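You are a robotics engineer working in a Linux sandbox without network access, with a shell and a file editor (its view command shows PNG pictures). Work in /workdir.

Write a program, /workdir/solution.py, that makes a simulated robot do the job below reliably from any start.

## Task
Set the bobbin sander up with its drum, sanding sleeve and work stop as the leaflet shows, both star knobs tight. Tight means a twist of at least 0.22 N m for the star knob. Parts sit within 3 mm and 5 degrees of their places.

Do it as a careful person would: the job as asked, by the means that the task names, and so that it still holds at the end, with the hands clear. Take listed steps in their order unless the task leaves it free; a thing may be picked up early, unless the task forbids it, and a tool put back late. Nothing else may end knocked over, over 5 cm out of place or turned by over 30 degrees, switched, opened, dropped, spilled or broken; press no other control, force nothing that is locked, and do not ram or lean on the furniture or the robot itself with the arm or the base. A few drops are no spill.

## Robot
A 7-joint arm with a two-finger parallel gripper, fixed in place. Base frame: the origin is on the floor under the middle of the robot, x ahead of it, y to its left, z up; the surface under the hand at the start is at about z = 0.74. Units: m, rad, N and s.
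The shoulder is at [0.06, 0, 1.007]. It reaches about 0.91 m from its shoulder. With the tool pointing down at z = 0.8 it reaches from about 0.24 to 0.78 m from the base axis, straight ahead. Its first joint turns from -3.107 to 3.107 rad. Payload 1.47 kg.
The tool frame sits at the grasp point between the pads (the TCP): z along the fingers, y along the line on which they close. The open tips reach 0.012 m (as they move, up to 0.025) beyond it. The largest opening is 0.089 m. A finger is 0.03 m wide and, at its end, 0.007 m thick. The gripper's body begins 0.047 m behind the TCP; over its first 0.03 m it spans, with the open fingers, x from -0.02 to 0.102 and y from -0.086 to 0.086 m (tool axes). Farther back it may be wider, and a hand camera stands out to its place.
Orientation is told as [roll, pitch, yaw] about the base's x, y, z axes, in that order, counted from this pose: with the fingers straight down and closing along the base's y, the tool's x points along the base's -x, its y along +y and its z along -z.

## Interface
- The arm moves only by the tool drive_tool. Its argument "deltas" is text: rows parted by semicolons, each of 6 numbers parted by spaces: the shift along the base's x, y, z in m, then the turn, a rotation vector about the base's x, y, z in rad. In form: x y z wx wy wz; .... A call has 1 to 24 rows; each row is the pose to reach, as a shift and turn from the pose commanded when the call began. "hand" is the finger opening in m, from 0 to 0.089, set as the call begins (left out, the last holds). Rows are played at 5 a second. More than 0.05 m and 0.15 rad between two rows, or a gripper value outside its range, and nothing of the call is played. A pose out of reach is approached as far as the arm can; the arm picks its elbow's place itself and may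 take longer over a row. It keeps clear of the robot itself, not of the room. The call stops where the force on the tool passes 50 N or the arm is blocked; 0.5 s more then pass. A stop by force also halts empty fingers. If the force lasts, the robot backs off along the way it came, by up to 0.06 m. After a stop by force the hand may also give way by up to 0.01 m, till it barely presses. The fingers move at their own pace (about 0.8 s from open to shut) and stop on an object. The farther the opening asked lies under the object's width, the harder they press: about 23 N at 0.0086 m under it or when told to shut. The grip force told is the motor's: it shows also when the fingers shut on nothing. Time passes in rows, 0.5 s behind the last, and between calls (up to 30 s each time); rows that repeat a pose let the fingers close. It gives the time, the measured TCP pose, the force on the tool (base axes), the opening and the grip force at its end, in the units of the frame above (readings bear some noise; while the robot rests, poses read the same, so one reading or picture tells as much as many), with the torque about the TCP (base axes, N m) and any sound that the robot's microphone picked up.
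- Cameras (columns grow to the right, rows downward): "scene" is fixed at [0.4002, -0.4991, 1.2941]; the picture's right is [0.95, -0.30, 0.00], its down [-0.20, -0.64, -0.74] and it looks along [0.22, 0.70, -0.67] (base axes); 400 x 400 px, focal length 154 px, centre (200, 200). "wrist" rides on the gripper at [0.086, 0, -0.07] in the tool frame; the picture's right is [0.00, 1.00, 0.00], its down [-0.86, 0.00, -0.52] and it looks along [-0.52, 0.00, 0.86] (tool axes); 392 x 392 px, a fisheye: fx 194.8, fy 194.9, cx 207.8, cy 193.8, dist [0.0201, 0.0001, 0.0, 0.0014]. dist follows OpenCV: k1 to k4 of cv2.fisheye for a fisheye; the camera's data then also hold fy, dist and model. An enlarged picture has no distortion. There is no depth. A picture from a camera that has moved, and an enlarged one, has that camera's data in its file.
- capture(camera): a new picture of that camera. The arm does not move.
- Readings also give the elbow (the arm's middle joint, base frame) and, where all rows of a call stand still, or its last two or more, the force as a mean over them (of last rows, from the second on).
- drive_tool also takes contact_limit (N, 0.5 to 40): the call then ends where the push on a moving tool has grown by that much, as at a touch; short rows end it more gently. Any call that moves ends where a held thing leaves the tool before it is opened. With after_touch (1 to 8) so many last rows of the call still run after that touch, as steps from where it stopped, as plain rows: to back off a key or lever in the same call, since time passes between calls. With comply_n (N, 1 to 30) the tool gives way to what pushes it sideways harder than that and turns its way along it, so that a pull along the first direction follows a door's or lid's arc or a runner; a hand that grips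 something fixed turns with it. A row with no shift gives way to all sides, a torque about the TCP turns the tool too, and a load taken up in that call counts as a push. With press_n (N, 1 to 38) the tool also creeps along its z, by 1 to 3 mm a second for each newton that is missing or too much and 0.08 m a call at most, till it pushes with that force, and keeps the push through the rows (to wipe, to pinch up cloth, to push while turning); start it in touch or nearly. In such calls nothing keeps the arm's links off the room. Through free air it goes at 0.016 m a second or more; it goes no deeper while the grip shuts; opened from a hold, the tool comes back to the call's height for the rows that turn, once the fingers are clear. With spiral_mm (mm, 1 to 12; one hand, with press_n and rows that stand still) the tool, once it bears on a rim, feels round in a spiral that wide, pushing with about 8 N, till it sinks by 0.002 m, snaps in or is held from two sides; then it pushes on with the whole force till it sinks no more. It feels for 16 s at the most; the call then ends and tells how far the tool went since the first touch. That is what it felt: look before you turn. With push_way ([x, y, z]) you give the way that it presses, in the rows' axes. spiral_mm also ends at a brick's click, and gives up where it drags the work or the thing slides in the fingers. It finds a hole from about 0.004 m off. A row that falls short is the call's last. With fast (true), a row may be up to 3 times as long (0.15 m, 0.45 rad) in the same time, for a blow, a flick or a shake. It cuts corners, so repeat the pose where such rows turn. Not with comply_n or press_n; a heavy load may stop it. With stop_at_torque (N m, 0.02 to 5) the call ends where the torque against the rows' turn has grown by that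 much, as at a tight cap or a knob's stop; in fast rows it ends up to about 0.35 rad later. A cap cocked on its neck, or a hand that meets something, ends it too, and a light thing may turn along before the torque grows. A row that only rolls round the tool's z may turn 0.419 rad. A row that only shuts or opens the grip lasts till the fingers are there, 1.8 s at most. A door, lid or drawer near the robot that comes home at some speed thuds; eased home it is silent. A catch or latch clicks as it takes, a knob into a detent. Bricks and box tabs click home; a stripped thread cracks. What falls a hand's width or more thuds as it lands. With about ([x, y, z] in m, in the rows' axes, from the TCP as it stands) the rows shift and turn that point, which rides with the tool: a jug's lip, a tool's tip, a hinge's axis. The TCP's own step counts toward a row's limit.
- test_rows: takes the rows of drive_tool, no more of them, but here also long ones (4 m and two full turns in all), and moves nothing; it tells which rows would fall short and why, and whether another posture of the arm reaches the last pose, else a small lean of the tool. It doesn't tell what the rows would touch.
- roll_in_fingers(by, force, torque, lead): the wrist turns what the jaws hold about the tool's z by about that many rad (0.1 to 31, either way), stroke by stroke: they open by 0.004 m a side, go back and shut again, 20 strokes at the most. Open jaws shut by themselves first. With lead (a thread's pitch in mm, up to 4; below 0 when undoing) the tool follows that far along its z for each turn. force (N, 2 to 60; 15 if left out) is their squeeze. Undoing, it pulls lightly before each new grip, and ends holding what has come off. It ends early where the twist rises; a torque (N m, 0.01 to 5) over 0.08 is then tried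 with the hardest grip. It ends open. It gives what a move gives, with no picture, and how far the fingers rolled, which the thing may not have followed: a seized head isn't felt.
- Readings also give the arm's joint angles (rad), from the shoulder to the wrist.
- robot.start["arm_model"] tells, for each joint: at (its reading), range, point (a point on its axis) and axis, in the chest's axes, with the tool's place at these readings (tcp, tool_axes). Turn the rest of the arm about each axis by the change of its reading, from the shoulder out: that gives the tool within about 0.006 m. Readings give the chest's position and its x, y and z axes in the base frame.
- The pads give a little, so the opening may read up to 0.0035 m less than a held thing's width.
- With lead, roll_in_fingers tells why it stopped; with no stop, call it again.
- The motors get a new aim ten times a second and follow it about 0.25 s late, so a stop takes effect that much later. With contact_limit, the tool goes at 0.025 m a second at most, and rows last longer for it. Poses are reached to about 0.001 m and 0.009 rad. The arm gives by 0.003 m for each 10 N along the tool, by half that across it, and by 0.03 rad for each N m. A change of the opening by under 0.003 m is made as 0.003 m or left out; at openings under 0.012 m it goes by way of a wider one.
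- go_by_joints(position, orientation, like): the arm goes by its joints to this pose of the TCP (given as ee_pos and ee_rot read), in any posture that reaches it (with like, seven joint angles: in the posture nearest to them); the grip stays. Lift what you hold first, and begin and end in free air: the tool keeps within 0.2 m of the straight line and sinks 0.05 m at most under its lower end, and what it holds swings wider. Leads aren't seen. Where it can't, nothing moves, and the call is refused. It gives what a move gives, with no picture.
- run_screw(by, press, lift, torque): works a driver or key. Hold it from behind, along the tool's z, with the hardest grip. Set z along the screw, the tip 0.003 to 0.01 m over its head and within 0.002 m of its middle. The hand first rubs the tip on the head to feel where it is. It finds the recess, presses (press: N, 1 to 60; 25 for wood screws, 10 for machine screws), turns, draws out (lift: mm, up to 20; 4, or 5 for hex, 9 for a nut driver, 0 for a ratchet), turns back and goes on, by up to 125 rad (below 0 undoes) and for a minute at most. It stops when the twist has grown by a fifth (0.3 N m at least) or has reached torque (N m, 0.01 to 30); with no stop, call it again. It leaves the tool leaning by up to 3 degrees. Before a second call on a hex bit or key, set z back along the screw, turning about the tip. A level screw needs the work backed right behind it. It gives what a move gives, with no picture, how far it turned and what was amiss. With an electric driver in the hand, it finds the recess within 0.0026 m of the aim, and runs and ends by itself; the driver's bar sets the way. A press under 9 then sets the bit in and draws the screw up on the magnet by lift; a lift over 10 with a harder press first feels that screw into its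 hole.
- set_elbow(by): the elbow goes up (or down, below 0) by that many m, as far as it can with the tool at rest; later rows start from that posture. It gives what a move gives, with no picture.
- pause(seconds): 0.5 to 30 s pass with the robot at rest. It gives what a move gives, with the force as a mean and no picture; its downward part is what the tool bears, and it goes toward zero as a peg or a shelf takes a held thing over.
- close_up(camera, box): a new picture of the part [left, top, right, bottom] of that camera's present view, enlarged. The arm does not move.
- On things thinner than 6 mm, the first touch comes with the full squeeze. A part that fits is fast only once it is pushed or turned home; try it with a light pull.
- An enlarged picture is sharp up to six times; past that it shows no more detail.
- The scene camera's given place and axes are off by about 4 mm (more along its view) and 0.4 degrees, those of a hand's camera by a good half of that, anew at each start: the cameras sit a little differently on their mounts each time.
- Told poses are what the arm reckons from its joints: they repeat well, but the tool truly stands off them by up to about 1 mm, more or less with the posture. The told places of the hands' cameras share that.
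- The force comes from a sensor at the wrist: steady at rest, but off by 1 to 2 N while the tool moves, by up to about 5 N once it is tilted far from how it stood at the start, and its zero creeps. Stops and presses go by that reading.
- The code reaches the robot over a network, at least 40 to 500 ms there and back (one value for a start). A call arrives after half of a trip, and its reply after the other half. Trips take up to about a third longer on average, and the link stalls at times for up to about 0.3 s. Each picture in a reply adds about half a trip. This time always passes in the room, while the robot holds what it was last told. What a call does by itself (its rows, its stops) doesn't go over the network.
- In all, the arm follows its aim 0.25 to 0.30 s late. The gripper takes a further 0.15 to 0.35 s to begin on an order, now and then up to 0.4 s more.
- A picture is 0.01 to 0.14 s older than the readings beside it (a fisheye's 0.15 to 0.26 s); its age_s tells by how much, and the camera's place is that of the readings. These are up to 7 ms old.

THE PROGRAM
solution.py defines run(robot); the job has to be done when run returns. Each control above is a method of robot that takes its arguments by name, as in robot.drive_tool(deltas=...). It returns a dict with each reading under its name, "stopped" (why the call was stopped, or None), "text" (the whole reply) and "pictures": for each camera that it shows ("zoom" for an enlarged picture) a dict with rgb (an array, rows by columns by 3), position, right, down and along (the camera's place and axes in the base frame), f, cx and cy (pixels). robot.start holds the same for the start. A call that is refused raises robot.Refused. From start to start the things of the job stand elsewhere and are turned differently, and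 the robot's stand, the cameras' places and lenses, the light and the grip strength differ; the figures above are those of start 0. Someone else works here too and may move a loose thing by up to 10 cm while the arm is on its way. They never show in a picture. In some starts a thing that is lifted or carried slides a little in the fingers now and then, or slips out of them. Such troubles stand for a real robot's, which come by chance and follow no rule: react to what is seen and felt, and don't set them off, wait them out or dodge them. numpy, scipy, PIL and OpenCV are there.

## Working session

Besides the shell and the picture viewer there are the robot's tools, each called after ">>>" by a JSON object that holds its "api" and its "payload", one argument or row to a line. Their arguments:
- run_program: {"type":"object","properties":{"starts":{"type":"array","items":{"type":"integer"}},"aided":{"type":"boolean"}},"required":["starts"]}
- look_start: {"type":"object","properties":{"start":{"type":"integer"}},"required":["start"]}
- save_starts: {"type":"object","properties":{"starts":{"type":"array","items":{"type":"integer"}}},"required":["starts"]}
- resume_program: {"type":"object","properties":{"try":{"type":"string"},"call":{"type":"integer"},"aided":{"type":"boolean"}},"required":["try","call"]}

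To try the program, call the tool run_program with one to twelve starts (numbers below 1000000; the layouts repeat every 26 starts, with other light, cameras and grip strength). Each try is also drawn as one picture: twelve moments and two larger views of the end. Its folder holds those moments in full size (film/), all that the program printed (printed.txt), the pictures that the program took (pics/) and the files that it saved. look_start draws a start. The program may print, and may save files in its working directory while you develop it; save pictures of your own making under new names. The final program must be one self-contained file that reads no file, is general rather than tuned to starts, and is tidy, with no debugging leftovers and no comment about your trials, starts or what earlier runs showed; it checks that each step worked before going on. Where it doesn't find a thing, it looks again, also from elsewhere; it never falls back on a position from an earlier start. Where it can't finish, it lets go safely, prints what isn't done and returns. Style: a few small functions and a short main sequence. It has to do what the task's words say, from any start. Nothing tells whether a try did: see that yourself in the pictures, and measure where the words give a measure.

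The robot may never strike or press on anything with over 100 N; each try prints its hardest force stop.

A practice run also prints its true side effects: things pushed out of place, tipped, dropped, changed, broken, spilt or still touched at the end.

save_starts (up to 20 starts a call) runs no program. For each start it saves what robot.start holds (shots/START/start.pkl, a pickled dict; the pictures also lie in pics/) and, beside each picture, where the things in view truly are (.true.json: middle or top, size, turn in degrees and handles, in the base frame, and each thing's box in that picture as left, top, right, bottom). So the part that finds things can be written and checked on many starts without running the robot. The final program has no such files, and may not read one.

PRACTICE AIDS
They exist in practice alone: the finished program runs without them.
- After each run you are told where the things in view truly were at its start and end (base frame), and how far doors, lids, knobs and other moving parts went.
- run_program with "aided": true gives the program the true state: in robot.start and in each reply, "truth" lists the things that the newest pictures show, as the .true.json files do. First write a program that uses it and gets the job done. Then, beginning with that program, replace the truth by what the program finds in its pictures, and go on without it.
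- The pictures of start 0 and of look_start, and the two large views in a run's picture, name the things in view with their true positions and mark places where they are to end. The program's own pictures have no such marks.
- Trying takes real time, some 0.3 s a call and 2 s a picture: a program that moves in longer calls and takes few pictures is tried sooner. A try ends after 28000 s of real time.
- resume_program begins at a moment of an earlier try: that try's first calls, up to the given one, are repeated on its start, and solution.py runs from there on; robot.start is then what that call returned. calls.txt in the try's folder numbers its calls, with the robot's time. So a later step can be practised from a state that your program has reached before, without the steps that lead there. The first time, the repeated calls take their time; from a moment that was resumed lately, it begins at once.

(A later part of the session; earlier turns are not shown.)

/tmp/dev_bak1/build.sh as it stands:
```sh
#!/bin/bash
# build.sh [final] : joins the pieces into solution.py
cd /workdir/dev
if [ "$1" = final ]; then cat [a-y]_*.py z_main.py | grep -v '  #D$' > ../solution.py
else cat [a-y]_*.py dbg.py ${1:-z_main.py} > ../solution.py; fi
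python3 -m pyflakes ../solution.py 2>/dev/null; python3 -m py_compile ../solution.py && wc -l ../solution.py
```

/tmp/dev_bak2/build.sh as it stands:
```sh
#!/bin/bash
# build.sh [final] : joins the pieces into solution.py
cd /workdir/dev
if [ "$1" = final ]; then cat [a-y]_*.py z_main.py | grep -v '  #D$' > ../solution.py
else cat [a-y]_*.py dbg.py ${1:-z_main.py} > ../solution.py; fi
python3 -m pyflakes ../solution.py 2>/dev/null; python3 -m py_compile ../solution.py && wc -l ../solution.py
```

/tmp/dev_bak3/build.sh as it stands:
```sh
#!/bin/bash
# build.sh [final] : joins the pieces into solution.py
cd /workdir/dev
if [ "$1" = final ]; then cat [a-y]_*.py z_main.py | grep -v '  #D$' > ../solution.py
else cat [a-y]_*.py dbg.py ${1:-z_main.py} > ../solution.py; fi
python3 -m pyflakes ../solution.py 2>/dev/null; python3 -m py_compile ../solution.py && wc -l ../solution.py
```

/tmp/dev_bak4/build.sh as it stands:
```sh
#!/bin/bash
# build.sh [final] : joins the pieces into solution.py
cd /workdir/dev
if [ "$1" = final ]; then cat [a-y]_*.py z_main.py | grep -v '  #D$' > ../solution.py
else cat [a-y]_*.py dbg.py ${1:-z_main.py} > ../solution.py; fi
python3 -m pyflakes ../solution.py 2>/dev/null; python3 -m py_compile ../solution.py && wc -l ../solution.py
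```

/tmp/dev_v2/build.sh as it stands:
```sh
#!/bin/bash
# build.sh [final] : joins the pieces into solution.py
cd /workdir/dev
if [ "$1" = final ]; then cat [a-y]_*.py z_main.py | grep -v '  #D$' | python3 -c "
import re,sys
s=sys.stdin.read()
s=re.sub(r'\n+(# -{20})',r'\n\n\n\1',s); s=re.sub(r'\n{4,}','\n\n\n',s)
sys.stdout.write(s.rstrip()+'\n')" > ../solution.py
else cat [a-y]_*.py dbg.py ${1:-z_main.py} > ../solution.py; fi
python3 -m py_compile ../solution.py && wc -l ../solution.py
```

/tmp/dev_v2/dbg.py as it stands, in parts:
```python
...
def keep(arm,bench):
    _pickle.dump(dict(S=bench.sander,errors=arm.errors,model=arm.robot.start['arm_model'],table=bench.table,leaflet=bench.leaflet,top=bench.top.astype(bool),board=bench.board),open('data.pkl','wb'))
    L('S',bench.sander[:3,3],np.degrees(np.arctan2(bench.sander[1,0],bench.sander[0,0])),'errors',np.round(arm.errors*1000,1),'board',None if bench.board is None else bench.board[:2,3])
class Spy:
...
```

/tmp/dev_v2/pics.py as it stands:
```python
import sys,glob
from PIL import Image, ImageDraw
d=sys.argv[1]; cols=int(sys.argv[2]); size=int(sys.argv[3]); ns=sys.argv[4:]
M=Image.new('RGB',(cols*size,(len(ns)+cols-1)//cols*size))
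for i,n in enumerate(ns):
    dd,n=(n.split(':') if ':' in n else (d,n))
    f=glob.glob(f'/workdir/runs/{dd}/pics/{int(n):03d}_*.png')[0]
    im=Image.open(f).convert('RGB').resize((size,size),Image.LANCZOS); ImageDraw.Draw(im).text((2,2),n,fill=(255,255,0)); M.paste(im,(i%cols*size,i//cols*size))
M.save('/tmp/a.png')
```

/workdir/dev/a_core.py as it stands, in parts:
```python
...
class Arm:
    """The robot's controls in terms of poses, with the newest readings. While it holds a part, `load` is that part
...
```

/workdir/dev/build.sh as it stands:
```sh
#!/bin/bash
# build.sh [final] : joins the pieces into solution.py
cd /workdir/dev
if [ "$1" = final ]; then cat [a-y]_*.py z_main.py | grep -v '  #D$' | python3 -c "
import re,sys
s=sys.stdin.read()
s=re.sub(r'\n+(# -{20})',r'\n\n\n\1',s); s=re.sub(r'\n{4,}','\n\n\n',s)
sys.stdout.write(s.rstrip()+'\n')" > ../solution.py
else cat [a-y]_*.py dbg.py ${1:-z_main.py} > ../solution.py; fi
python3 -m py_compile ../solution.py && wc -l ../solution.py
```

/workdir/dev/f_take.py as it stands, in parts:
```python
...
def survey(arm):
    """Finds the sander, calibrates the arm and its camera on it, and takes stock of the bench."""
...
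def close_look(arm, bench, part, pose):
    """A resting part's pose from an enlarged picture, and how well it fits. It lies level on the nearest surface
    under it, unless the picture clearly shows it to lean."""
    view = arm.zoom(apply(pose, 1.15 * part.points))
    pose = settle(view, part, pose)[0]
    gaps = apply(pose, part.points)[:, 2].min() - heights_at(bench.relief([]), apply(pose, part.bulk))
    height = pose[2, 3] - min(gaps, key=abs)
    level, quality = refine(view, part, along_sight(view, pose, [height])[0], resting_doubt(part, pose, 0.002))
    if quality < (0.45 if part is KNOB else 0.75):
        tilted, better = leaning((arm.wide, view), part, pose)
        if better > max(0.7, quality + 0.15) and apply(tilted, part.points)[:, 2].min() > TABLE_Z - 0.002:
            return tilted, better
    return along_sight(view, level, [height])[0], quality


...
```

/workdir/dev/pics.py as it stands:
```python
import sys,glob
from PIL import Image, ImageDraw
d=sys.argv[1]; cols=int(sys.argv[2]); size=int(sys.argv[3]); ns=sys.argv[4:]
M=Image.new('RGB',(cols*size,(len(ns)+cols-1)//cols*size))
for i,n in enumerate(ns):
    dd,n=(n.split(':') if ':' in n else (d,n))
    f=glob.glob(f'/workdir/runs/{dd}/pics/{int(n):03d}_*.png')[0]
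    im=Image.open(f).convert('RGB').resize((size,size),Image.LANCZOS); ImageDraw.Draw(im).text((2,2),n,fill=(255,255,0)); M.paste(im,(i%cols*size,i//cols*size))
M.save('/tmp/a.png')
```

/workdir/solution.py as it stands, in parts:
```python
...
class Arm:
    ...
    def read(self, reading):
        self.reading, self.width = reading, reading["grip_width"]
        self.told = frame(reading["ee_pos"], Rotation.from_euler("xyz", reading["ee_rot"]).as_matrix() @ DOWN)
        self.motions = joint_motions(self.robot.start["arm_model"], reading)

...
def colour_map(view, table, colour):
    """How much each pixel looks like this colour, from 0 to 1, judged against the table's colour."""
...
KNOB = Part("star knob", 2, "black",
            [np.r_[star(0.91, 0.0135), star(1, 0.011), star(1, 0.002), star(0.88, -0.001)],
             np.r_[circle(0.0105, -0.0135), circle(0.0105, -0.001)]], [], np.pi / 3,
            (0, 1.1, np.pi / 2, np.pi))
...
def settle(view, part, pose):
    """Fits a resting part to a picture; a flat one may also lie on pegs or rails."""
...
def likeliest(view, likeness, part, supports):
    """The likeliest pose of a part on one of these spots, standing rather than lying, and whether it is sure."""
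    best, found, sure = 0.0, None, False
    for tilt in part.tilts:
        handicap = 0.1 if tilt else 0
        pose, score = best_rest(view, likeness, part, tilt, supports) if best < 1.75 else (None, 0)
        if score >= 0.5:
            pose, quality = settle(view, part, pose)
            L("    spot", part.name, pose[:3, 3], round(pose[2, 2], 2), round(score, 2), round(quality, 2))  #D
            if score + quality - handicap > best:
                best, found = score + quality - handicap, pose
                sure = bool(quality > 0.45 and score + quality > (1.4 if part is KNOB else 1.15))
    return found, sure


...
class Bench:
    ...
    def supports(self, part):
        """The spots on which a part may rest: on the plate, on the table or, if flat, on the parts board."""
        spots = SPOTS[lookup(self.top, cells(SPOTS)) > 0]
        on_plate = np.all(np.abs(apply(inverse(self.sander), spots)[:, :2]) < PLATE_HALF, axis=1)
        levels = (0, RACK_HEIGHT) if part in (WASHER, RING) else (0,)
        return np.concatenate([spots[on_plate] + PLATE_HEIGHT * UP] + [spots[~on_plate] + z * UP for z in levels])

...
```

View /tmp/a.png

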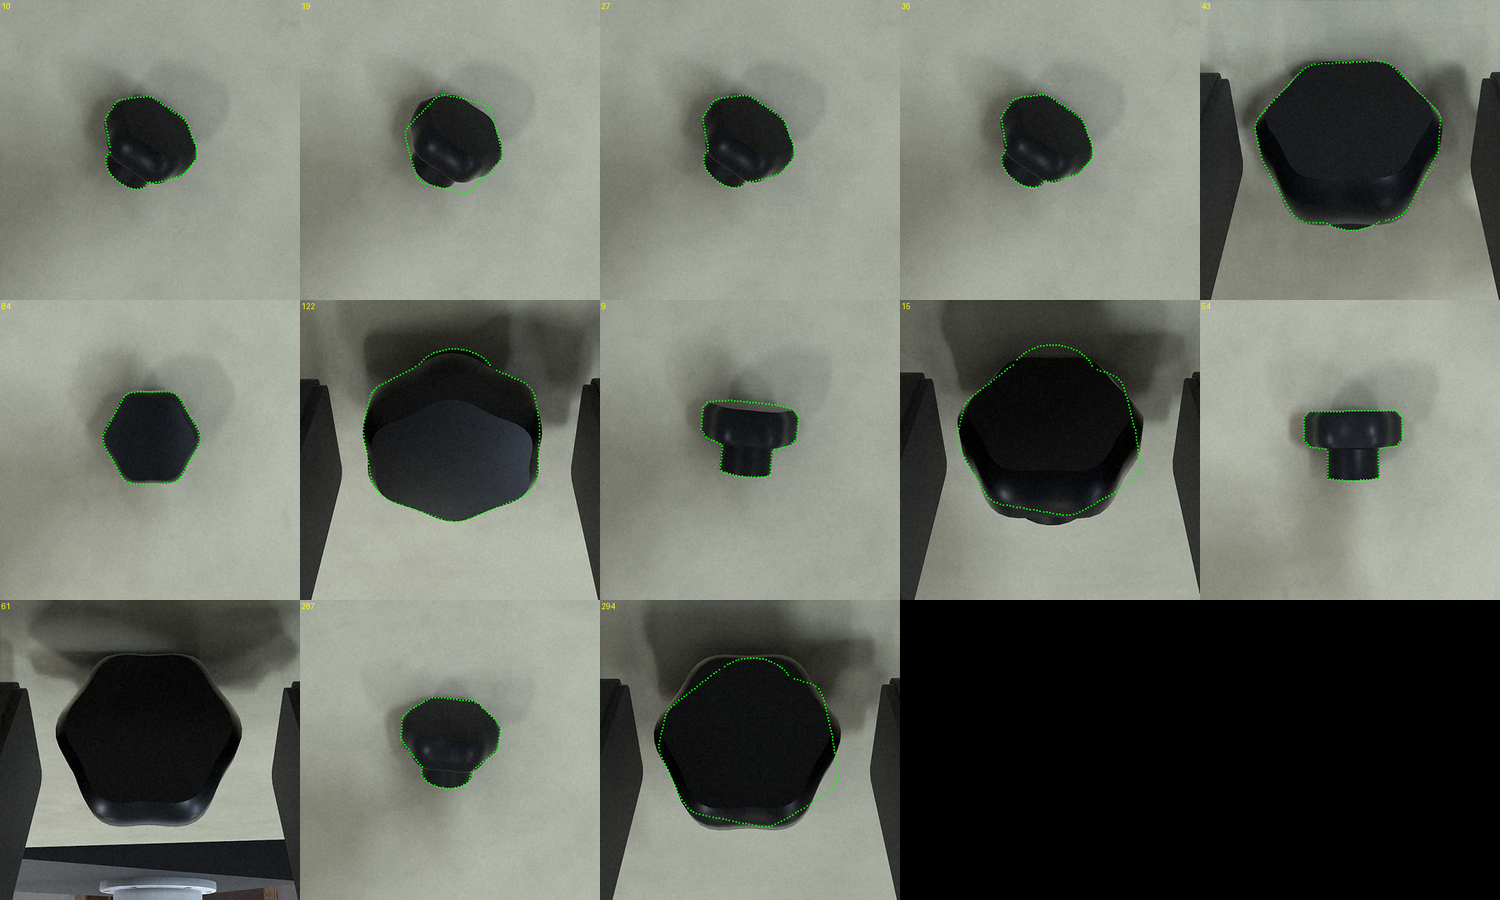

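```bash
cd /workdir; python3 - <<'E'
def sub(f,a,b):
    s=open(f).read(); assert s.count(a)==1,(f,a,s.count(a)); open(f,'w').write(s.replace(a,b))
sub('dev/f_take.py','''    pose = settle(view, part, pose)[0]
    gaps''','''    pose, quality = settle(view, part, pose)
    if part is KNOB and quality < 0.6:
        other, sure = likeliest(view, colour_map(view, bench.table, part.colour), part, bench.supports(part))
        pose = other if sure else pose
    gaps''')
E
dev/build.sh final; python3 dev/lint.py; cp solution.py /tmp/final_v3.py; diff /tmp/final_v2.py solution.py; grep -n '#D\|truth\|pickle\|open(' solution.py
```

```text
1501 ../solution.py
unused globals set()
unused attrs set() {'__init__'}
82a83,87
> def radius_of(points):
>     """How far points lie from the upright axis through the shoulder."""
>     return np.linalg.norm((points - SHOULDER)[..., :2], axis=-1)
> 
> 
92c97
<     return np.array([np.hypot(*(pose[:2, 3] - SHOULDER[:2])), angle, pose[2, 3], wrap(yaw + np.pi - angle), lean, roll])
---
>     return np.array([radius_of(pose[:3, 3]), angle, pose[2, 3], wrap(yaw + np.pi - angle), lean, roll])
157,158c162,163
< def wrist_of(pose):
<     """Where the wrist joint lies: behind the flange and off the tool's axis, toward the shoulder."""
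---
> def wrist_of(pose, flipped=False):
>     """Where the wrist joint lies: behind the flange and off the tool's axis, toward the shoulder unless flipped."""
161c166
<     return flange + 0.076 * aside / np.linalg.norm(aside)
---
>     return flange + (-0.076 if flipped else 0.076) * aside / np.linalg.norm(aside)
170c175
< def reach_margin(pose):
---
> def reach_margin(pose, flipped=False):
172c177
<     return 0.6488 - np.linalg.norm(wrist_of(pose) - SHOULDER)
---
>     return 0.6488 - np.linalg.norm(wrist_of(pose, flipped) - SHOULDER)
177c182
<     return np.hypot(*(wrist_of(pose) - SHOULDER)[:2]) - 0.155
---
>     return radius_of(wrist_of(pose)) - 0.155
182c187
<     return np.hypot(*(apply(pose, (0, 0, -0.785)) - SHOULDER)[:2]) - 0.1
---
>     return radius_of(apply(pose, (0, 0, -0.785))) - 0.1
1053c1058
<     return np.maximum(np.abs(np.linalg.norm((points - SHOULDER)[..., :2], axis=-1) - 0.54) - 0.12, 0)
---
>     return np.maximum(np.abs(radius_of(points) - 0.54) - 0.12, 0)
1085c1090,1091
<         direct = step.release(bench, at_sander, hold) is not None
---
>         fitting = step.release(bench, at_sander, hold)
>         cost += min(fitting[0], 3) if fitting else 6
1090c1096
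<             total = cost + 6 * (not direct) + 1.5 * way.openings.index(opening) + 3 * tried
---
>             total = cost + 1.5 * way.openings.index(opening) + 3 * tried
1100c1106,1109
<     pose = settle(view, part, pose)[0]
---
>     pose, quality = settle(view, part, pose)
>     if part is KNOB and quality < 0.6:
>         other, sure = likeliest(view, colour_map(view, bench.table, part.colour), part, bench.supports(part))
>         pose = other if sure else pose
1220,1221c1229,1230
<     merit = (np.minimum(lookup(bench.clearance(things), cells(SPOTS)), 0.11)
<              - 0.1 * np.linalg.norm(SPOTS - arm.position, axis=1) - remoteness(SPOTS))
---
>     merit = (np.minimum(lookup(bench.clearance(things), cells(SPOTS)), 0.11) - remoteness(SPOTS)
>              - 0.25 * np.abs(radius_of(SPOTS) - 0.5) - 0.1 * np.linalg.norm(SPOTS - arm.position, axis=1))
1226c1235,1236
<         choices.append((40 * abs(tilt), raised(rest @ arm.hold, 0.004), hand_points(arm.width), rest))
---
>         hand = raised(rest @ arm.hold, 0.004)
>         choices.append((40 * abs(tilt) + 2 * (swing_margin(hand) < 0), hand, hand_points(arm.width), rest))
1259c1269,1270
<         """The best (cost, hand's pose, part's seat in the sander's frame, drop) for letting go from this hold."""
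---
>         """The best (cost, hand's pose, points, part's seat in the sander's frame, drop) for letting go from this
>         hold. The wrist of a leaning hand may flip on the way, which shortens its reach."""
1268c1279,1280
<                 choices += [(100 * drop, raised(hand, drop + 0.003), points, self.seat @ yaw, drop)
---
>                 risk = 1.5 * (lean > 0.5 and reach_margin(raised(hand, self.entry + CARRY_GAP), flipped=True) < 0.004)
>                 choices += [(risk + 100 * (drop - self.drop), raised(hand, drop + 0.003), points, self.seat @ yaw, drop)
1455c1467,1468
<     except MISHAPS:
---
>     except MISHAPS as trouble:
>         print(f"Setting down was cut short, as {trouble}.")
1464c1477
<     for attempt in range(12):
---
>     for attempt in range(20):
```

>>> {"api": "run_program", "payload": {
  "starts": [44,45,46,47,48,49,50,51,52,53,54,55]
}}

```text
start 44: the program ran to its end; ended at 1145 s after 412 calls; force stops 0; side effects: none; picture: runs/051_start44/film.png
truly, at the start (base frame, m): drum washer middle [0.539, 0.366, 0.765], turned -75.0 degrees; throat ring middle [0.644, 0.348, 0.766], turned -75.0 degrees; rubber drum middle [0.46, -0.069, 0.785], turned 154.0 degrees; sanding sleeve middle [0.58, -0.348, 0.785], turned 8.0 degrees; drum washer middle [0.561, 0.28, 0.765], turned -75.0 degrees; work stop middle [0.687, -0.275, 0.751], turned -91.0 degrees; star knob middle [0.542, -0.161, 0.753], turned 17.0 degrees; star knob middle [0.614, -0.184, 0.753], turned -30.0 degrees
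truly, at the end (base frame, m): drum washer middle [0.605, 0.06, 0.849], turned -94.0 degrees; throat ring middle [0.605, 0.061, 0.762], turned -83.0 degrees; sanding sleeve middle [0.605, 0.061, 0.801], turned 38.0 degrees; work stop middle [0.605, 0.161, 0.777], turned -90.0 degrees; star knob middle [0.605, 0.06, 0.865], turned 33.0 degrees; star knob middle [0.567, 0.16, 0.801], turned 11.0 degrees; parts board middle [0.603, 0.337, 0.753], turned -75.0 degrees; leaflet middle [0.85, 0.099, 0.873], turned -99.0 degrees
Trying again, as the star knob does not lie between the fingers as expected.
The sander is set up.

start 45: the program ran to its end; ended at 1197 s after 441 calls; force stops 0; side effects: none; picture: runs/051_start45/film.png
truly, at the start (base frame, m): drum washer middle [0.139, 0.61, 0.765], turned -22.0 degrees; throat ring middle [0.216, 0.683, 0.766], turned -22.0 degrees; rubber drum middle [0.539, 0.153, 0.785], turned 9.0 degrees; sanding sleeve middle [0.598, 0.359, 0.785], turned -133.0 degrees; drum washer middle [0.221, 0.577, 0.765], turned -22.0 degrees; work stop middle [0.637, 0.08, 0.751], turned -67.0 degrees; star knob middle [0.38, 0.312, 0.753], turned -84.0 degrees; star knob middle [0.791, 0.323, 0.753], turned -145.0 degrees
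truly, at the end (base frame, m): drum washer middle [0.456, 0.471, 0.849], turned -59.0 degrees; throat ring middle [0.456, 0.47, 0.762], turned -57.0 degrees; sanding sleeve middle [0.456, 0.471, 0.801], turned -118.0 degrees; work stop middle [0.385, 0.541, 0.777], turned -45.0 degrees; star knob middle [0.456, 0.47, 0.865], turned -109.0 degrees; star knob middle [0.359, 0.514, 0.801], turned -121.0 degrees; parts board middle [0.2, 0.644, 0.753], turned -22.0 degrees; leaflet middle [0.657, 0.636, 0.873], turned -37.0 degrees
Trying again, as the stud's star knob needs another hold.
The sander is set up.

start 46: the program ran to its end; ended at 1182 s after 427 calls; force stops 0; side effects: none; picture: runs/051_start46/film.png
truly, at the start (base frame, m): drum washer middle [0.494, 0.622, 0.765], turned -126.0 degrees; throat ring middle [0.546, 0.529, 0.766], turned -126.0 degrees; rubber drum middle [0.431, 0.088, 0.785], turned -143.0 degrees; sanding sleeve middle [0.573, -0.07, 0.785], turned 66.0 degrees; drum washer middle [0.442, 0.551, 0.765], turned -126.0 degrees; work stop middle [0.458, -0.048, 0.751], turned 11.0 degrees; star knob middle [0.768, -0.074, 0.753], turned 24.0 degrees; star knob middle [0.528, -0.22, 0.753], turned 72.0 degrees
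truly, at the end (base frame, m): drum washer middle [0.605, 0.26, 0.849], turned -168.0 degrees; throat ring middle [0.605, 0.26, 0.762], turned -154.0 degrees; sanding sleeve middle [0.605, 0.261, 0.801], turned 99.0 degrees; work stop middle [0.604, 0.361, 0.777], turned 90.0 degrees; star knob middle [0.605, 0.26, 0.865], turned -9.0 degrees; star knob middle [0.567, 0.36, 0.801], turned 155.0 degrees; parts board middle [0.512, 0.554, 0.753], turned -126.0 degrees; leaflet middle [0.892, 0.304, 0.873], turned -80.0 degrees
Trying again, as the sanding sleeve is not seen in the fingers.
The sander is set up.

start 47: the program ran to its end; ended at 1134 s after 416 calls; force stops 0; side effects: none; picture: runs/051_start47/film.png
truly, at the start (base frame, m): drum washer middle [0.575, 0.429, 0.765], turned -88.0 degrees; throat ring middle [0.674, 0.388, 0.766], turned -88.0 degrees; rubber drum middle [0.55, -0.135, 0.785], turned 52.0 degrees; sanding sleeve middle [0.55, -0.315, 0.785], turned -155.0 degrees; drum washer middle [0.579, 0.341, 0.765], turned -88.0 degrees; work stop middle [0.452, -0.117, 0.751], turned 10.0 degrees; star knob middle [0.676, -0.283, 0.753], turned -140.0 degrees; star knob middle [0.471, -0.315, 0.753], turned -179.0 degrees
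truly, at the end (base frame, m): drum washer middle [0.555, 0.11, 0.849], turned -131.0 degrees; throat ring middle [0.555, 0.11, 0.762], turned -118.0 degrees; sanding sleeve middle [0.555, 0.11, 0.801], turned -104.0 degrees; work stop middle [0.556, 0.211, 0.777], turned 90.0 degrees; star knob middle [0.555, 0.11, 0.865], turned -127.0 degrees; star knob middle [0.517, 0.21, 0.801], turned -108.0 degrees; parts board middle [0.631, 0.387, 0.753], turned -88.0 degrees; leaflet middle [0.844, 0.087, 0.873], turned -88.0 degrees
The sander is set up.

start 48: the program ran to its end; ended at 1158 s after 395 calls; force stops 0; side effects: none; picture: runs/051_start48/film.png
truly, at the start (base frame, m): drum washer middle [0.422, 0.356, 0.765], turned -101.0 degrees; throat ring middle [0.509, 0.295, 0.766], turned -101.0 degrees; rubber drum middle [0.628, -0.391, 0.785], turned 170.0 degrees; sanding sleeve middle [0.375, -0.071, 0.785], turned -162.0 degrees; drum washer middle [0.406, 0.269, 0.765], turned -101.0 degrees; work stop middle [0.64, -0.161, 0.751], turned 95.0 degrees; star knob middle [0.616, -0.301, 0.753], turned 85.0 degrees; star knob middle [0.307, -0.201, 0.753], turned -178.0 degrees
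truly, at the end (base frame, m): drum washer middle [0.555, 0.06, 0.849], turned -119.0 degrees; throat ring middle [0.554, 0.06, 0.762], turned 178.0 degrees; sanding sleeve middle [0.555, 0.061, 0.801], turned -151.0 degrees; work stop middle [0.554, 0.16, 0.777], turned 90.0 degrees; star knob middle [0.517, 0.16, 0.801], turned 134.0 degrees; star knob middle [0.555, 0.06, 0.865], turned -153.0 degrees; parts board middle [0.467, 0.303, 0.753], turned -101.0 degrees; leaflet middle [0.841, 0.154, 0.873], turned -90.0 degrees
The sander is set up.

start 49: the program ran to its end; ended at 3839 s after 1846 calls; force stops 0; side effects: none; picture: runs/051_start49/film.png
truly, at the start (base frame, m): drum washer middle [0.437, 0.356, 0.765], turned -93.0 degrees; throat ring middle [0.532, 0.307, 0.766], turned -93.0 degrees; rubber drum middle [0.424, -0.128, 0.785], turned -177.0 degrees; sanding sleeve middle [0.769, -0.312, 0.785], turned -119.0 degrees; drum washer middle [0.433, 0.268, 0.765], turned -93.0 degrees; work stop middle [0.722, -0.23, 0.751], turned 93.0 degrees; star knob middle [0.541, -0.281, 0.753], turned 15.0 degrees; star knob middle [0.591, -0.118, 0.753], turned 160.0 degrees; parts board middle [0.489, 0.309, 0.753], turned -93.0 degrees
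truly, at the end (base frame, m): drum washer middle [0.605, 0.06, 0.753], turned -107.0 degrees; throat ring middle [0.605, 0.06, 0.762], turned -143.0 degrees; rubber drum middle [0.605, 0.059, 0.801], turned -136.0 degrees; sanding sleeve middle [0.605, 0.06, 0.801], turned -98.0 degrees; drum washer middle [0.531, 0.073, 0.769], turned -113.0 degrees; work stop middle [0.722, -0.23, 0.751], turned 93.0 degrees; star knob middle [0.541, -0.281, 0.753], turned 15.0 degrees; star knob middle [0.591, -0.118, 0.753], turned 160.0 degrees; leaflet middle [0.828, 0.112, 0.873], turned -95.0 degrees; parts board middle [0.489, 0.309, 0.753], turned -93.0 degrees
Trying again, as the washer slipped out of the fingers.
Trying again, as the washer is not seen clearly.
Trying again, as the washer is not seen clearly.
Trying again, as the washer is not seen clearly.
Trying again, as the washer is not seen clearly.
Trying again, as the washer is not seen clearly.
Trying again, as the washer is not seen clearly.
Trying again, as the washer is not seen clearly.
Trying again, as the washer is not seen clearly.
Trying again, as the washer is not seen clearly.
Trying again, as the washer is not seen clearly.
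Trying again, as the washer is not seen clearly.
Trying again, as the washer is not seen clearly.
Trying again, as the washer is not seen clearly.
Trying again, as the washer is not seen clearly.
Trying again, as the washer is not seen clearly.
Trying again, as the washer is not seen clearly.
Trying again, as the washer is not seen clearly.
Trying again, as the washer is not seen clearly.
Trying again, as the washer is not seen clearly.
Trying again, as the washer is not seen clearly.
Stopped, as the upper washer could not be fitted. Not done: upper washer, spindle's star knob, work stop, stud's star knob

start 50: the program ran to its end; ended at 1120 s after 447 calls; force stops 0; side effects: none; picture: runs/051_start50/film.png
truly, at the start (base frame, m): drum washer middle [0.503, 0.572, 0.765], turned -117.0 degrees; throat ring middle [0.57, 0.49, 0.766], turned -117.0 degrees; rubber drum middle [0.723, -0.108, 0.785], turned 111.0 degrees; sanding sleeve middle [0.473, -0.001, 0.785], turned 54.0 degrees; drum washer middle [0.463, 0.494, 0.765], turned -117.0 degrees; work stop middle [0.363, 0.179, 0.751], turned 15.0 degrees; star knob middle [0.602, -0.121, 0.753], turned 152.0 degrees; star knob middle [0.354, -0.011, 0.753], turned 40.0 degrees
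truly, at the end (base frame, m): drum washer middle [0.555, 0.21, 0.849], turned -125.0 degrees; throat ring middle [0.555, 0.211, 0.762], turned -114.0 degrees; sanding sleeve middle [0.555, 0.21, 0.801], turned 76.0 degrees; work stop middle [0.556, 0.311, 0.777], turned -90.0 degrees; star knob middle [0.517, 0.31, 0.801], turned -148.0 degrees; star knob middle [0.555, 0.21, 0.865], turned 49.0 degrees; parts board middle [0.532, 0.508, 0.753], turned -117.0 degrees; leaflet middle [0.803, 0.198, 0.873], turned -80.0 degrees
Trying again, as the washer slipped out of the fingers.
The sander is set up.

start 51: the program ran to its end; ended at 1308 s after 478 calls; force stops 0; side effects: none; picture: runs/051_start51/film.png
truly, at the start (base frame, m): drum washer middle [0.507, 0.294, 0.765], turned -112.0 degrees; throat ring middle [0.58, 0.217, 0.766], turned -112.0 degrees; rubber drum middle [0.715, -0.315, 0.785], turned 29.0 degrees; sanding sleeve middle [0.428, -0.193, 0.785], turned -113.0 degrees; drum washer middle [0.474, 0.212, 0.765], turned -112.0 degrees; work stop middle [0.512, -0.359, 0.751], turned -102.0 degrees; star knob middle [0.352, -0.408, 0.753], turned 15.0 degrees; star knob middle [0.74, -0.432, 0.753], turned 49.0 degrees; parts board middle [0.541, 0.233, 0.753], turned -112.0 degrees
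truly, at the end (base frame, m): drum washer middle [0.605, -0.04, 0.849], turned -160.0 degrees; throat ring middle [0.605, -0.04, 0.762], turned -152.0 degrees; sanding sleeve middle [0.605, -0.039, 0.801], turned -83.0 degrees; work stop middle [0.605, 0.06, 0.777], turned -90.0 degrees; star knob middle [0.567, 0.06, 0.801], turned 39.0 degrees; star knob middle [0.605, -0.04, 0.865], turned 87.0 degrees; parts board middle [0.541, 0.233, 0.753], turned -112.0 degrees; leaflet middle [0.859, 0.013, 0.873], turned -99.0 degrees
Trying again, as the star knob does not lie between the fingers as expected.
Trying again, as the spindle's star knob needs another hold.
Trying again, as the fingers touched something beside the star knob.
The sander is set up.

start 52: the program ran to its end; ended at 1417 s after 589 calls; force stops 0; side effects: none; picture: runs/051_start52/film.png
truly, at the start (base frame, m): drum washer middle [0.473, 0.402, 0.765], turned -76.0 degrees; throat ring middle [0.578, 0.383, 0.766], turned -76.0 degrees; rubber drum middle [0.727, -0.179, 0.785], turned 9.0 degrees; sanding sleeve middle [0.584, -0.315, 0.785], turned -165.0 degrees; drum washer middle [0.495, 0.317, 0.765], turned -76.0 degrees; work stop middle [0.4, -0.166, 0.751], turned -55.0 degrees; star knob middle [0.384, -0.321, 0.753], turned -101.0 degrees; star knob middle [0.514, -0.067, 0.753], turned 74.0 degrees
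truly, at the end (base frame, m): drum washer middle [0.555, 0.11, 0.849], turned -94.0 degrees; throat ring middle [0.555, 0.11, 0.762], turned -117.0 degrees; sanding sleeve middle [0.555, 0.111, 0.801], turned -115.0 degrees; work stop middle [0.555, 0.21, 0.777], turned -90.0 degrees; star knob middle [0.517, 0.21, 0.801], turned -48.0 degrees; star knob middle [0.555, 0.11, 0.865], turned -5.0 degrees; parts board middle [0.537, 0.373, 0.753], turned -76.0 degrees; leaflet middle [0.781, 0.143, 0.873], turned -94.0 degrees
Trying again, as the washer slipped out of the fingers.
Trying again, as the washer does not lie between the fingers as expected.
Trying again, as the washer does not lie between the fingers as expected.
Trying again, as the washer does not lie between the fingers as expected.
Trying again, as the washer had to be drawn clear.
Trying again, as the fingers touched something beside the work stop.
The sander is set up.

start 53: the program ran to its end; ended at 1124 s after 437 calls; force stops 0; side effects: none; picture: runs/051_start53/film.png
truly, at the start (base frame, m): drum washer middle [0.192, 0.592, 0.765], turned -35.0 degrees; throat ring middle [0.284, 0.647, 0.766], turned -35.0 degrees; rubber drum middle [0.709, 0.283, 0.785], turned -36.0 degrees; sanding sleeve middle [0.769, 0.203, 0.785], turned 159.0 degrees; drum washer middle [0.265, 0.542, 0.765], turned -35.0 degrees; work stop middle [0.766, 0.398, 0.751], turned -126.0 degrees; star knob middle [0.659, 0.096, 0.753], turned 6.0 degrees; star knob middle [0.634, 0.173, 0.753], turned 115.0 degrees
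truly, at the end (base frame, m): drum washer middle [0.491, 0.435, 0.849], turned -69.0 degrees; throat ring middle [0.491, 0.435, 0.762], turned -99.0 degrees; sanding sleeve middle [0.49, 0.435, 0.801], turned -171.0 degrees; work stop middle [0.421, 0.506, 0.777], turned -45.0 degrees; star knob middle [0.394, 0.479, 0.801], turned 58.0 degrees; star knob middle [0.491, 0.435, 0.865], turned 68.0 degrees; parts board middle [0.259, 0.612, 0.753], turned -35.0 degrees; leaflet middle [0.647, 0.719, 0.873], turned -47.0 degrees
Trying again, as the work stop needs another hold.
The sander is set up.

start 54: the program ran to its end; ended at 1140 s after 422 calls; force stops 0; side effects: none; picture: runs/051_start54/film.png
truly, at the start (base frame, m): drum washer middle [0.482, 0.308, 0.765], turned -84.0 degrees; throat ring middle [0.582, 0.274, 0.766], turned -84.0 degrees; rubber drum middle [0.493, -0.353, 0.785], turned -114.0 degrees; sanding sleeve middle [0.58, -0.323, 0.785], turned 146.0 degrees; drum washer middle [0.49, 0.22, 0.765], turned -84.0 degrees; work stop middle [0.558, -0.209, 0.751], turned -61.0 degrees; star knob middle [0.698, -0.247, 0.753], turned 90.0 degrees; star knob middle [0.4, -0.198, 0.753], turned 94.0 degrees; parts board middle [0.54, 0.27, 0.753], turned -84.0 degrees
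truly, at the end (base frame, m): drum washer middle [0.605, 0.01, 0.849], turned -106.0 degrees; throat ring middle [0.604, 0.01, 0.762], turned -99.0 degrees; sanding sleeve middle [0.605, 0.01, 0.801], turned 176.0 degrees; work stop middle [0.605, 0.111, 0.777], turned -89.0 degrees; star knob middle [0.605, 0.01, 0.865], turned 92.0 degrees; star knob middle [0.567, 0.11, 0.801], turned 133.0 degrees; parts board middle [0.54, 0.27, 0.753], turned -84.0 degrees; leaflet middle [0.88, -0.046, 0.873], turned -81.0 degrees
The sander is set up.

start 55: the program ran to its end; ended at 1135 s after 448 calls; force stops 0; side effects: none; picture: runs/051_start55/film.png
truly, at the start (base frame, m): drum washer middle [0.416, 0.299, 0.765], turned -72.0 degrees; throat ring middle [0.522, 0.287, 0.766], turned -72.0 degrees; rubber drum middle [0.76, -0.233, 0.785], turned -102.0 degrees; sanding sleeve middle [0.351, -0.28, 0.785], turned -73.0 degrees; drum washer middle [0.442, 0.216, 0.765], turned -72.0 degrees; work stop middle [0.604, -0.212, 0.751], turned 120.0 degrees; star knob middle [0.606, -0.333, 0.753], turned 123.0 degrees; star knob middle [0.495, -0.307, 0.753], turned -20.0 degrees; parts board middle [0.481, 0.274, 0.753], turned -72.0 degrees
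truly, at the end (base frame, m): drum washer middle [0.605, 0.01, 0.849], turned -91.0 degrees; throat ring middle [0.605, 0.01, 0.762], turned -123.0 degrees; sanding sleeve middle [0.605, 0.01, 0.801], turned -33.0 degrees; work stop middle [0.605, 0.111, 0.777], turned 90.0 degrees; star knob middle [0.567, 0.11, 0.801], turned 132.0 degrees; star knob middle [0.605, 0.01, 0.865], turned -20.0 degrees; parts board middle [0.481, 0.274, 0.753], turned -72.0 degrees; leaflet middle [0.853, 0.109, 0.873], turned -73.0 degrees
Trying again, as the star knob does not lie between the fingers as expected.
The sander is set up.
```

```bash
cd /workdir; cmp solution.py /tmp/final_v3.py && echo same; ls runs/051_start49/pics/*.png | xargs -n1 basename | tr '\n' ' ' | cut -c1-1800; echo; sed -n 170,260p runs/051_start49/calls.txt | tr '\n' ';'
```

```text
same
000_scene.png 000_wrist.png 003_wrist.png 009_wrist.png 014_wrist.png 017_wrist.png 022_wrist.png 027_wrist.png 032_wrist.png 037_wrist.png 042_wrist.png 046_wrist.png 051_wrist.png 052_zoom.png 062_wrist.png 063_zoom.png 077_wrist.png 078_zoom.png 082_wrist.png 083_zoom.png 089_wrist.png 090_zoom.png 1001_wrist.png 1005_wrist.png 1009_wrist.png 100_wrist.png 1010_zoom.png 1014_wrist.png 1015_zoom.png 1019_wrist.png 101_zoom.png 1024_wrist.png 1028_wrist.png 1031_wrist.png 1036_wrist.png 1039_wrist.png 1044_wrist.png 1049_wrist.png 1053_wrist.png 1057_wrist.png 1061_wrist.png 1065_wrist.png 1069_wrist.png 1073_wrist.png 1077_wrist.png 1080_wrist.png 1085_wrist.png 1089_wrist.png 1094_wrist.png 1095_zoom.png 1098_wrist.png 1099_zoom.png 1103_wrist.png 1108_wrist.png 110_wrist.png 1111_wrist.png 1114_wrist.png 1119_wrist.png 111_zoom.png 1123_wrist.png 1127_wrist.png 1132_wrist.png 1136_wrist.png 1139_wrist.png 1144_wrist.png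 1148_wrist.png 1153_wrist.png 1158_wrist.png 1161_wrist.png 1165_wrist.png 1170_wrist.png 1174_wrist.png 1178_wrist.png 1179_zoom.png 1182_wrist.png 1183_zoom.png 1188_wrist.png 1193_wrist.png 1196_wrist.png 1200_wrist.png 1205_wrist.png 1209_wrist.png 1214_wrist.png 1218_wrist.png 1221_wrist.png 1224_wrist.png 1229_wrist.png 122_wrist.png 1232_wrist.png 1235_wrist.png 123_zoom.png 1240_wrist.png 1244_wrist.png 1248_wrist.png 1252_wrist.png 1256_wrist.png 1260_wrist.png 1261_zoom.png 1264_wrist.png 1265_zoom.png 1269_wrist.png 1275_wrist.png 1279_wrist.png 127_wrist.png 1282_wrist.png 1287_wrist.png 128_zoom.png 1290_wrist.png 1294_wrist.png 1299_wrist.png 1303_wrist.png 1307_wrist.png 1312_wrist.png 1316_wrist.png 1320_wrist.png 1325_wrist.png 1329_wrist.png 1333_wrist.png 1338_wrist.png 133_wrist.png 1342_wrist.png 1346_wrist.png 1347_zoom.png 134_

170 356.4 s drive_tool;171 357.4 s drive_tool;172 359.3 s drive_tool;173 360.5 s pause;174 361.7 s pause;175 361.9 s capture;176 362.1 s close_up;177 367.2 s drive_tool;178 369.6 s drive_tool;179 370.7 s pause;180 371.9 s pause;181 372.1 s capture;182 373.3 s close_up;183 376.0 s drive_tool;184 378.8 s drive_tool;185 379.9 s pause;186 381.1 s pause;187 381.3 s capture;188 381.6 s close_up;189 382.6 s drive_tool;190 385.0 s drive_tool;191 386.3 s drive_tool;192 401.6 s drive_tool;193 410.0 s drive_tool;194 411.1 s pause;195 412.3 s pause;196 412.5 s capture;197 413.1 s close_up;198 414.4 s drive_tool;199 415.6 s pause;200 415.8 s capture;201 416.4 s close_up;202 417.4 s drive_tool;203 418.6 s pause;204 419.8 s pause;205 420.0 s capture;206 420.5 s close_up;207 426.2 s drive_tool;208 428.6 s drive_tool;209 429.7 s drive_tool;210 432.3 s drive_tool;211 433.5 s pause;212 434.6 s pause;213 434.8 s capture;214 435.1 s close_up;215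 440.0 s drive_tool;216 441.2 s pause;217 442.4 s pause;218 442.6 s capture;219 450.1 s drive_tool;220 452.2 s drive_tool;221 453.4 s pause;222 454.6 s pause;223 454.7 s capture;224 460.0 s drive_tool;225 461.1 s pause;226 461.3 s capture;227 466.3 s drive_tool;228 467.4 s pause;229 468.6 s pause;230 468.8 s capture;231 476.5 s drive_tool;232 478.7 s drive_tool;233 479.9 s pause;234 481.0 s pause;235 481.2 s capture;236 486.4 s drive_tool;237 487.6 s pause;238 487.8 s capture;239 492.9 s drive_tool;240 494.1 s pause;241 495.2 s pause;242 495.4 s capture;243 502.5 s drive_tool;244 504.6 s drive_tool;245 505.8 s pause;246 507.0 s pause;247 507.2 s capture;248 511.9 s drive_tool;249 513.1 s pause;250 514.3 s pause;251 514.5 s capture;252 519.5 s drive_tool;253 520.7 s pause;254 521.9 s pause;255 522.1 s capture;256 529.6 s drive_tool;257 531.8 s drive_tool;258 533.0 s pause;259 534.1 s pause;260 534.3 s capture;
```

```bash
cd /workdir; cat > /tmp/lsp.py <<'E'
import sys,glob,os
fs=sorted(glob.glob(f'/workdir/runs/{sys.argv[1]}/pics/*.png'),key=lambda f:int(os.path.basename(f).split('_')[0]))
print(' '.join(os.path.basename(f)[:-4].replace('_wrist','').replace('_zoom','z') for f in fs if int(sys.argv[2])<=int(os.path.basename(f).split('_')[0])<=int(sys.argv[3])))
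E
python3 /tmp/lsp.py 051_start49 180 420; python3 /tmp/lsp.py 051_start46 170 260; python3 /tmp/lsp.py 051_start52 40 260
```

```text
183 184z 189 190z 198 199z 207 208z 213 214z 220 221z 230 231z 234 235z 239 240z 248 249z 253 259 262 266 272 275 279 285 289 293 299 303 307 313 317 321 326 330 333 334z 337 338z 342 347 352 355 359 363 367 371 375 379 384 388 391 395 399 404 409 413 417 418z
175 176z 180 181z 187 188z 197 198z 208 209z 212 213z 218 219z 224 225z 233 234z 240 241z 246 247z 251 252z
044 048 053 054z 061 062z 071 072z 077 078z 091 092z 098 099z 105 106z 114 115z 119 120z 125 126z 129 130z 137 138z 150 151z 157 158z 162 163z 172 173z 180 181z 187 188z 193 194z 203 204z 207 208z 211 212z 215 216z 224 225z 230 231z 239 240z 252 253z 256 257z
```

```bash
cd /workdir; python3 dev/pics.py 051_start49 4 390 248 253 259 262 266 272 275 333 337 342 347 352
```

```text
(no output)
```

View /tmp/a.png

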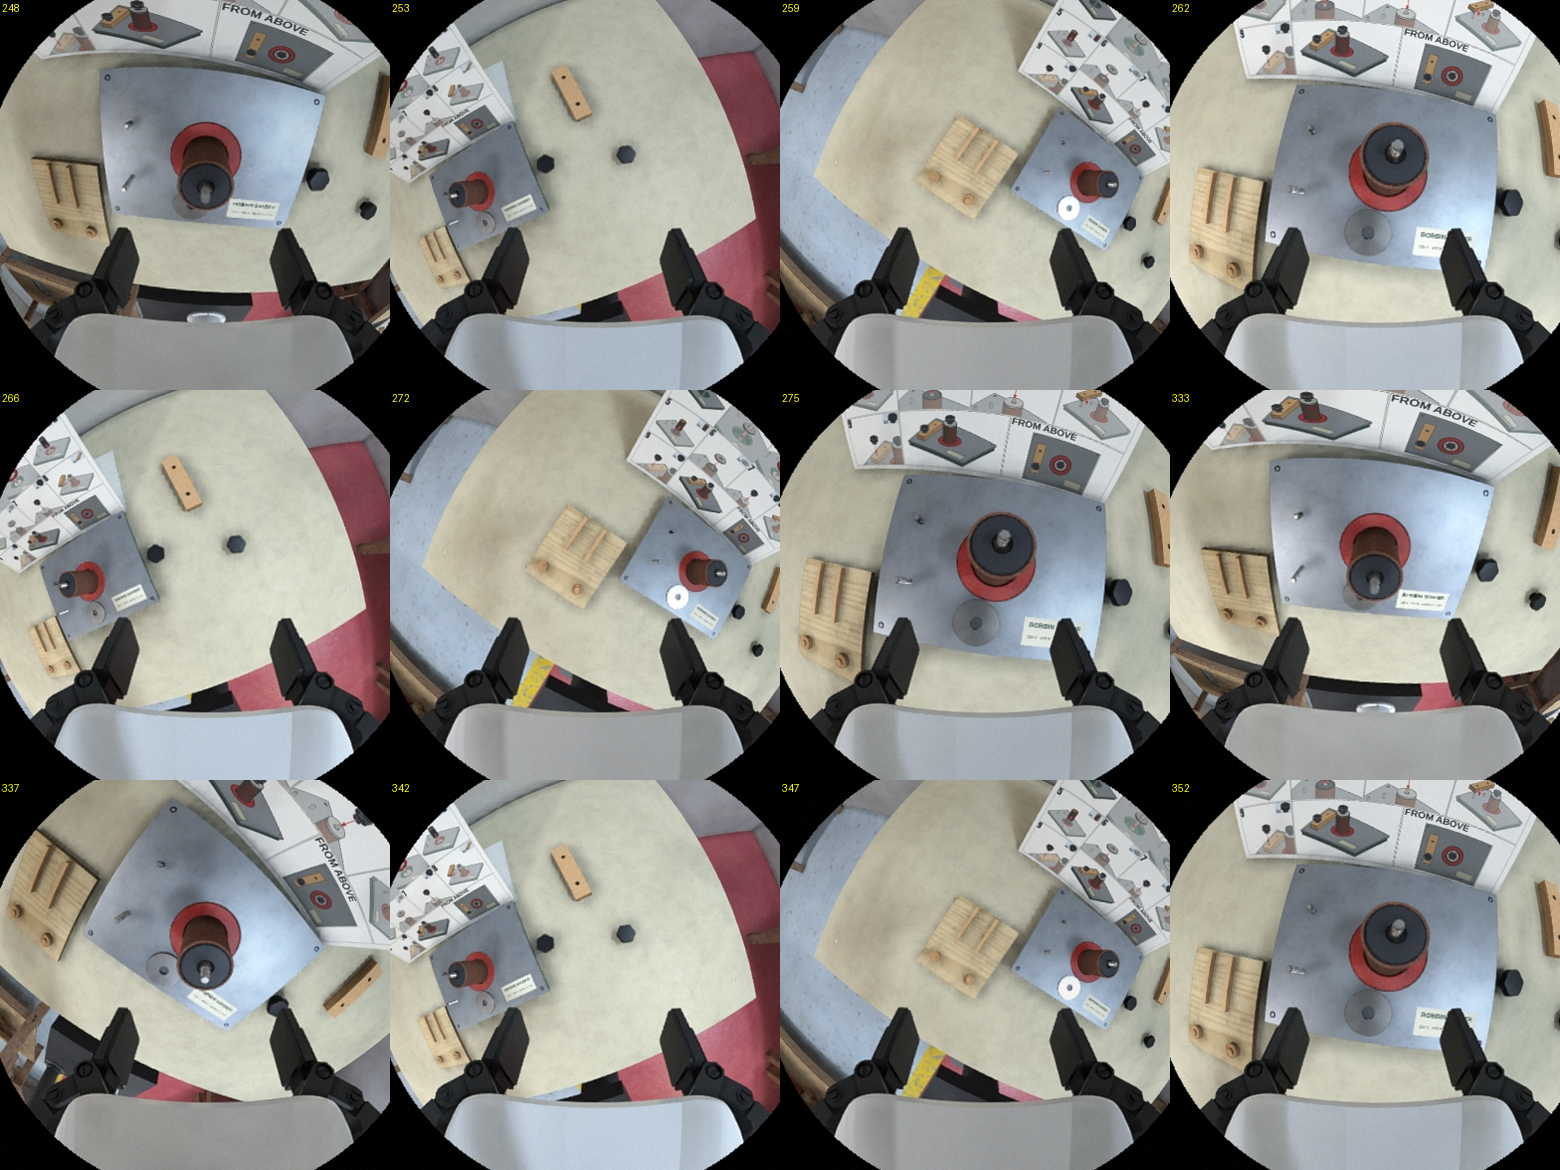

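```bash
cd /workdir; cat > dev/ex13.py <<'E'
def run(robot):
    robot = Spy(robot)
    arm = Arm(robot)
    bench = survey(arm)
    keep(arm, bench)
E
dev/build.sh ex13.py; python3 - <<'E'
ls=open('/workdir/runs/051_start49/calls.txt').read().split('\n')
print(';'.join(ls[140:170]))
E
```

```text
1560 ../solution.py
141 285.8 s close_up;142 290.3 s drive_tool;143 293.6 s drive_tool;144 299.8 s drive_tool;145 301.3 s drive_tool;146 302.3 s drive_tool;147 306.5 s drive_tool;148 307.7 s pause;149 307.8 s capture;150 308.1 s close_up;151 313.2 s drive_tool;152 314.4 s pause;153 315.5 s pause;154 315.7 s capture;155 316.6 s close_up;156 319.2 s drive_tool;157 322.0 s drive_tool;158 323.1 s pause;159 323.3 s capture;160 323.6 s close_up;161 324.7 s drive_tool;162 327.2 s drive_tool;163 328.6 s drive_tool;164 342.5 s drive_tool;165 346.0 s drive_tool;166 347.2 s pause;167 347.4 s capture;168 347.9 s close_up;169 354.1 s drive_tool;170 356.4 s drive_tool
```

>>> {"api": "run_program", "payload": {
  "starts": [49],
  "aided": true
}}

```text
start 49: the program ran to its end; ended at 53 s after 38 calls; force stops 0; side effects: none; picture: runs/052_start49/film.png
truly, at the start (base frame, m): drum washer middle [0.437, 0.356, 0.765], turned -93.0 degrees; throat ring middle [0.532, 0.307, 0.766], turned -93.0 degrees; rubber drum middle [0.424, -0.128, 0.785], turned -177.0 degrees; sanding sleeve middle [0.769, -0.312, 0.785], turned -119.0 degrees; drum washer middle [0.433, 0.268, 0.765], turned -93.0 degrees; work stop middle [0.722, -0.23, 0.751], turned 93.0 degrees; star knob middle [0.541, -0.281, 0.753], turned 15.0 degrees; star knob middle [0.591, -0.118, 0.753], turned 160.0 degrees; parts board middle [0.489, 0.309, 0.753], turned -93.0 degrees
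truly, at the end (base frame, m): drum washer middle [0.437, 0.356, 0.765], turned -93.0 degrees; throat ring middle [0.532, 0.307, 0.766], turned -93.0 degrees; rubber drum middle [0.424, -0.128, 0.785], turned -177.0 degrees; sanding sleeve middle [0.769, -0.312, 0.785], turned -119.0 degrees; drum washer middle [0.433, 0.268, 0.765], turned -93.0 degrees; work stop middle [0.722, -0.23, 0.751], turned 93.0 degrees; star knob middle [0.541, -0.281, 0.753], turned 15.0 degrees; star knob middle [0.591, -0.118, 0.753], turned 160.0 degrees; parts board middle [0.489, 0.309, 0.753], turned -93.0 degrees
```

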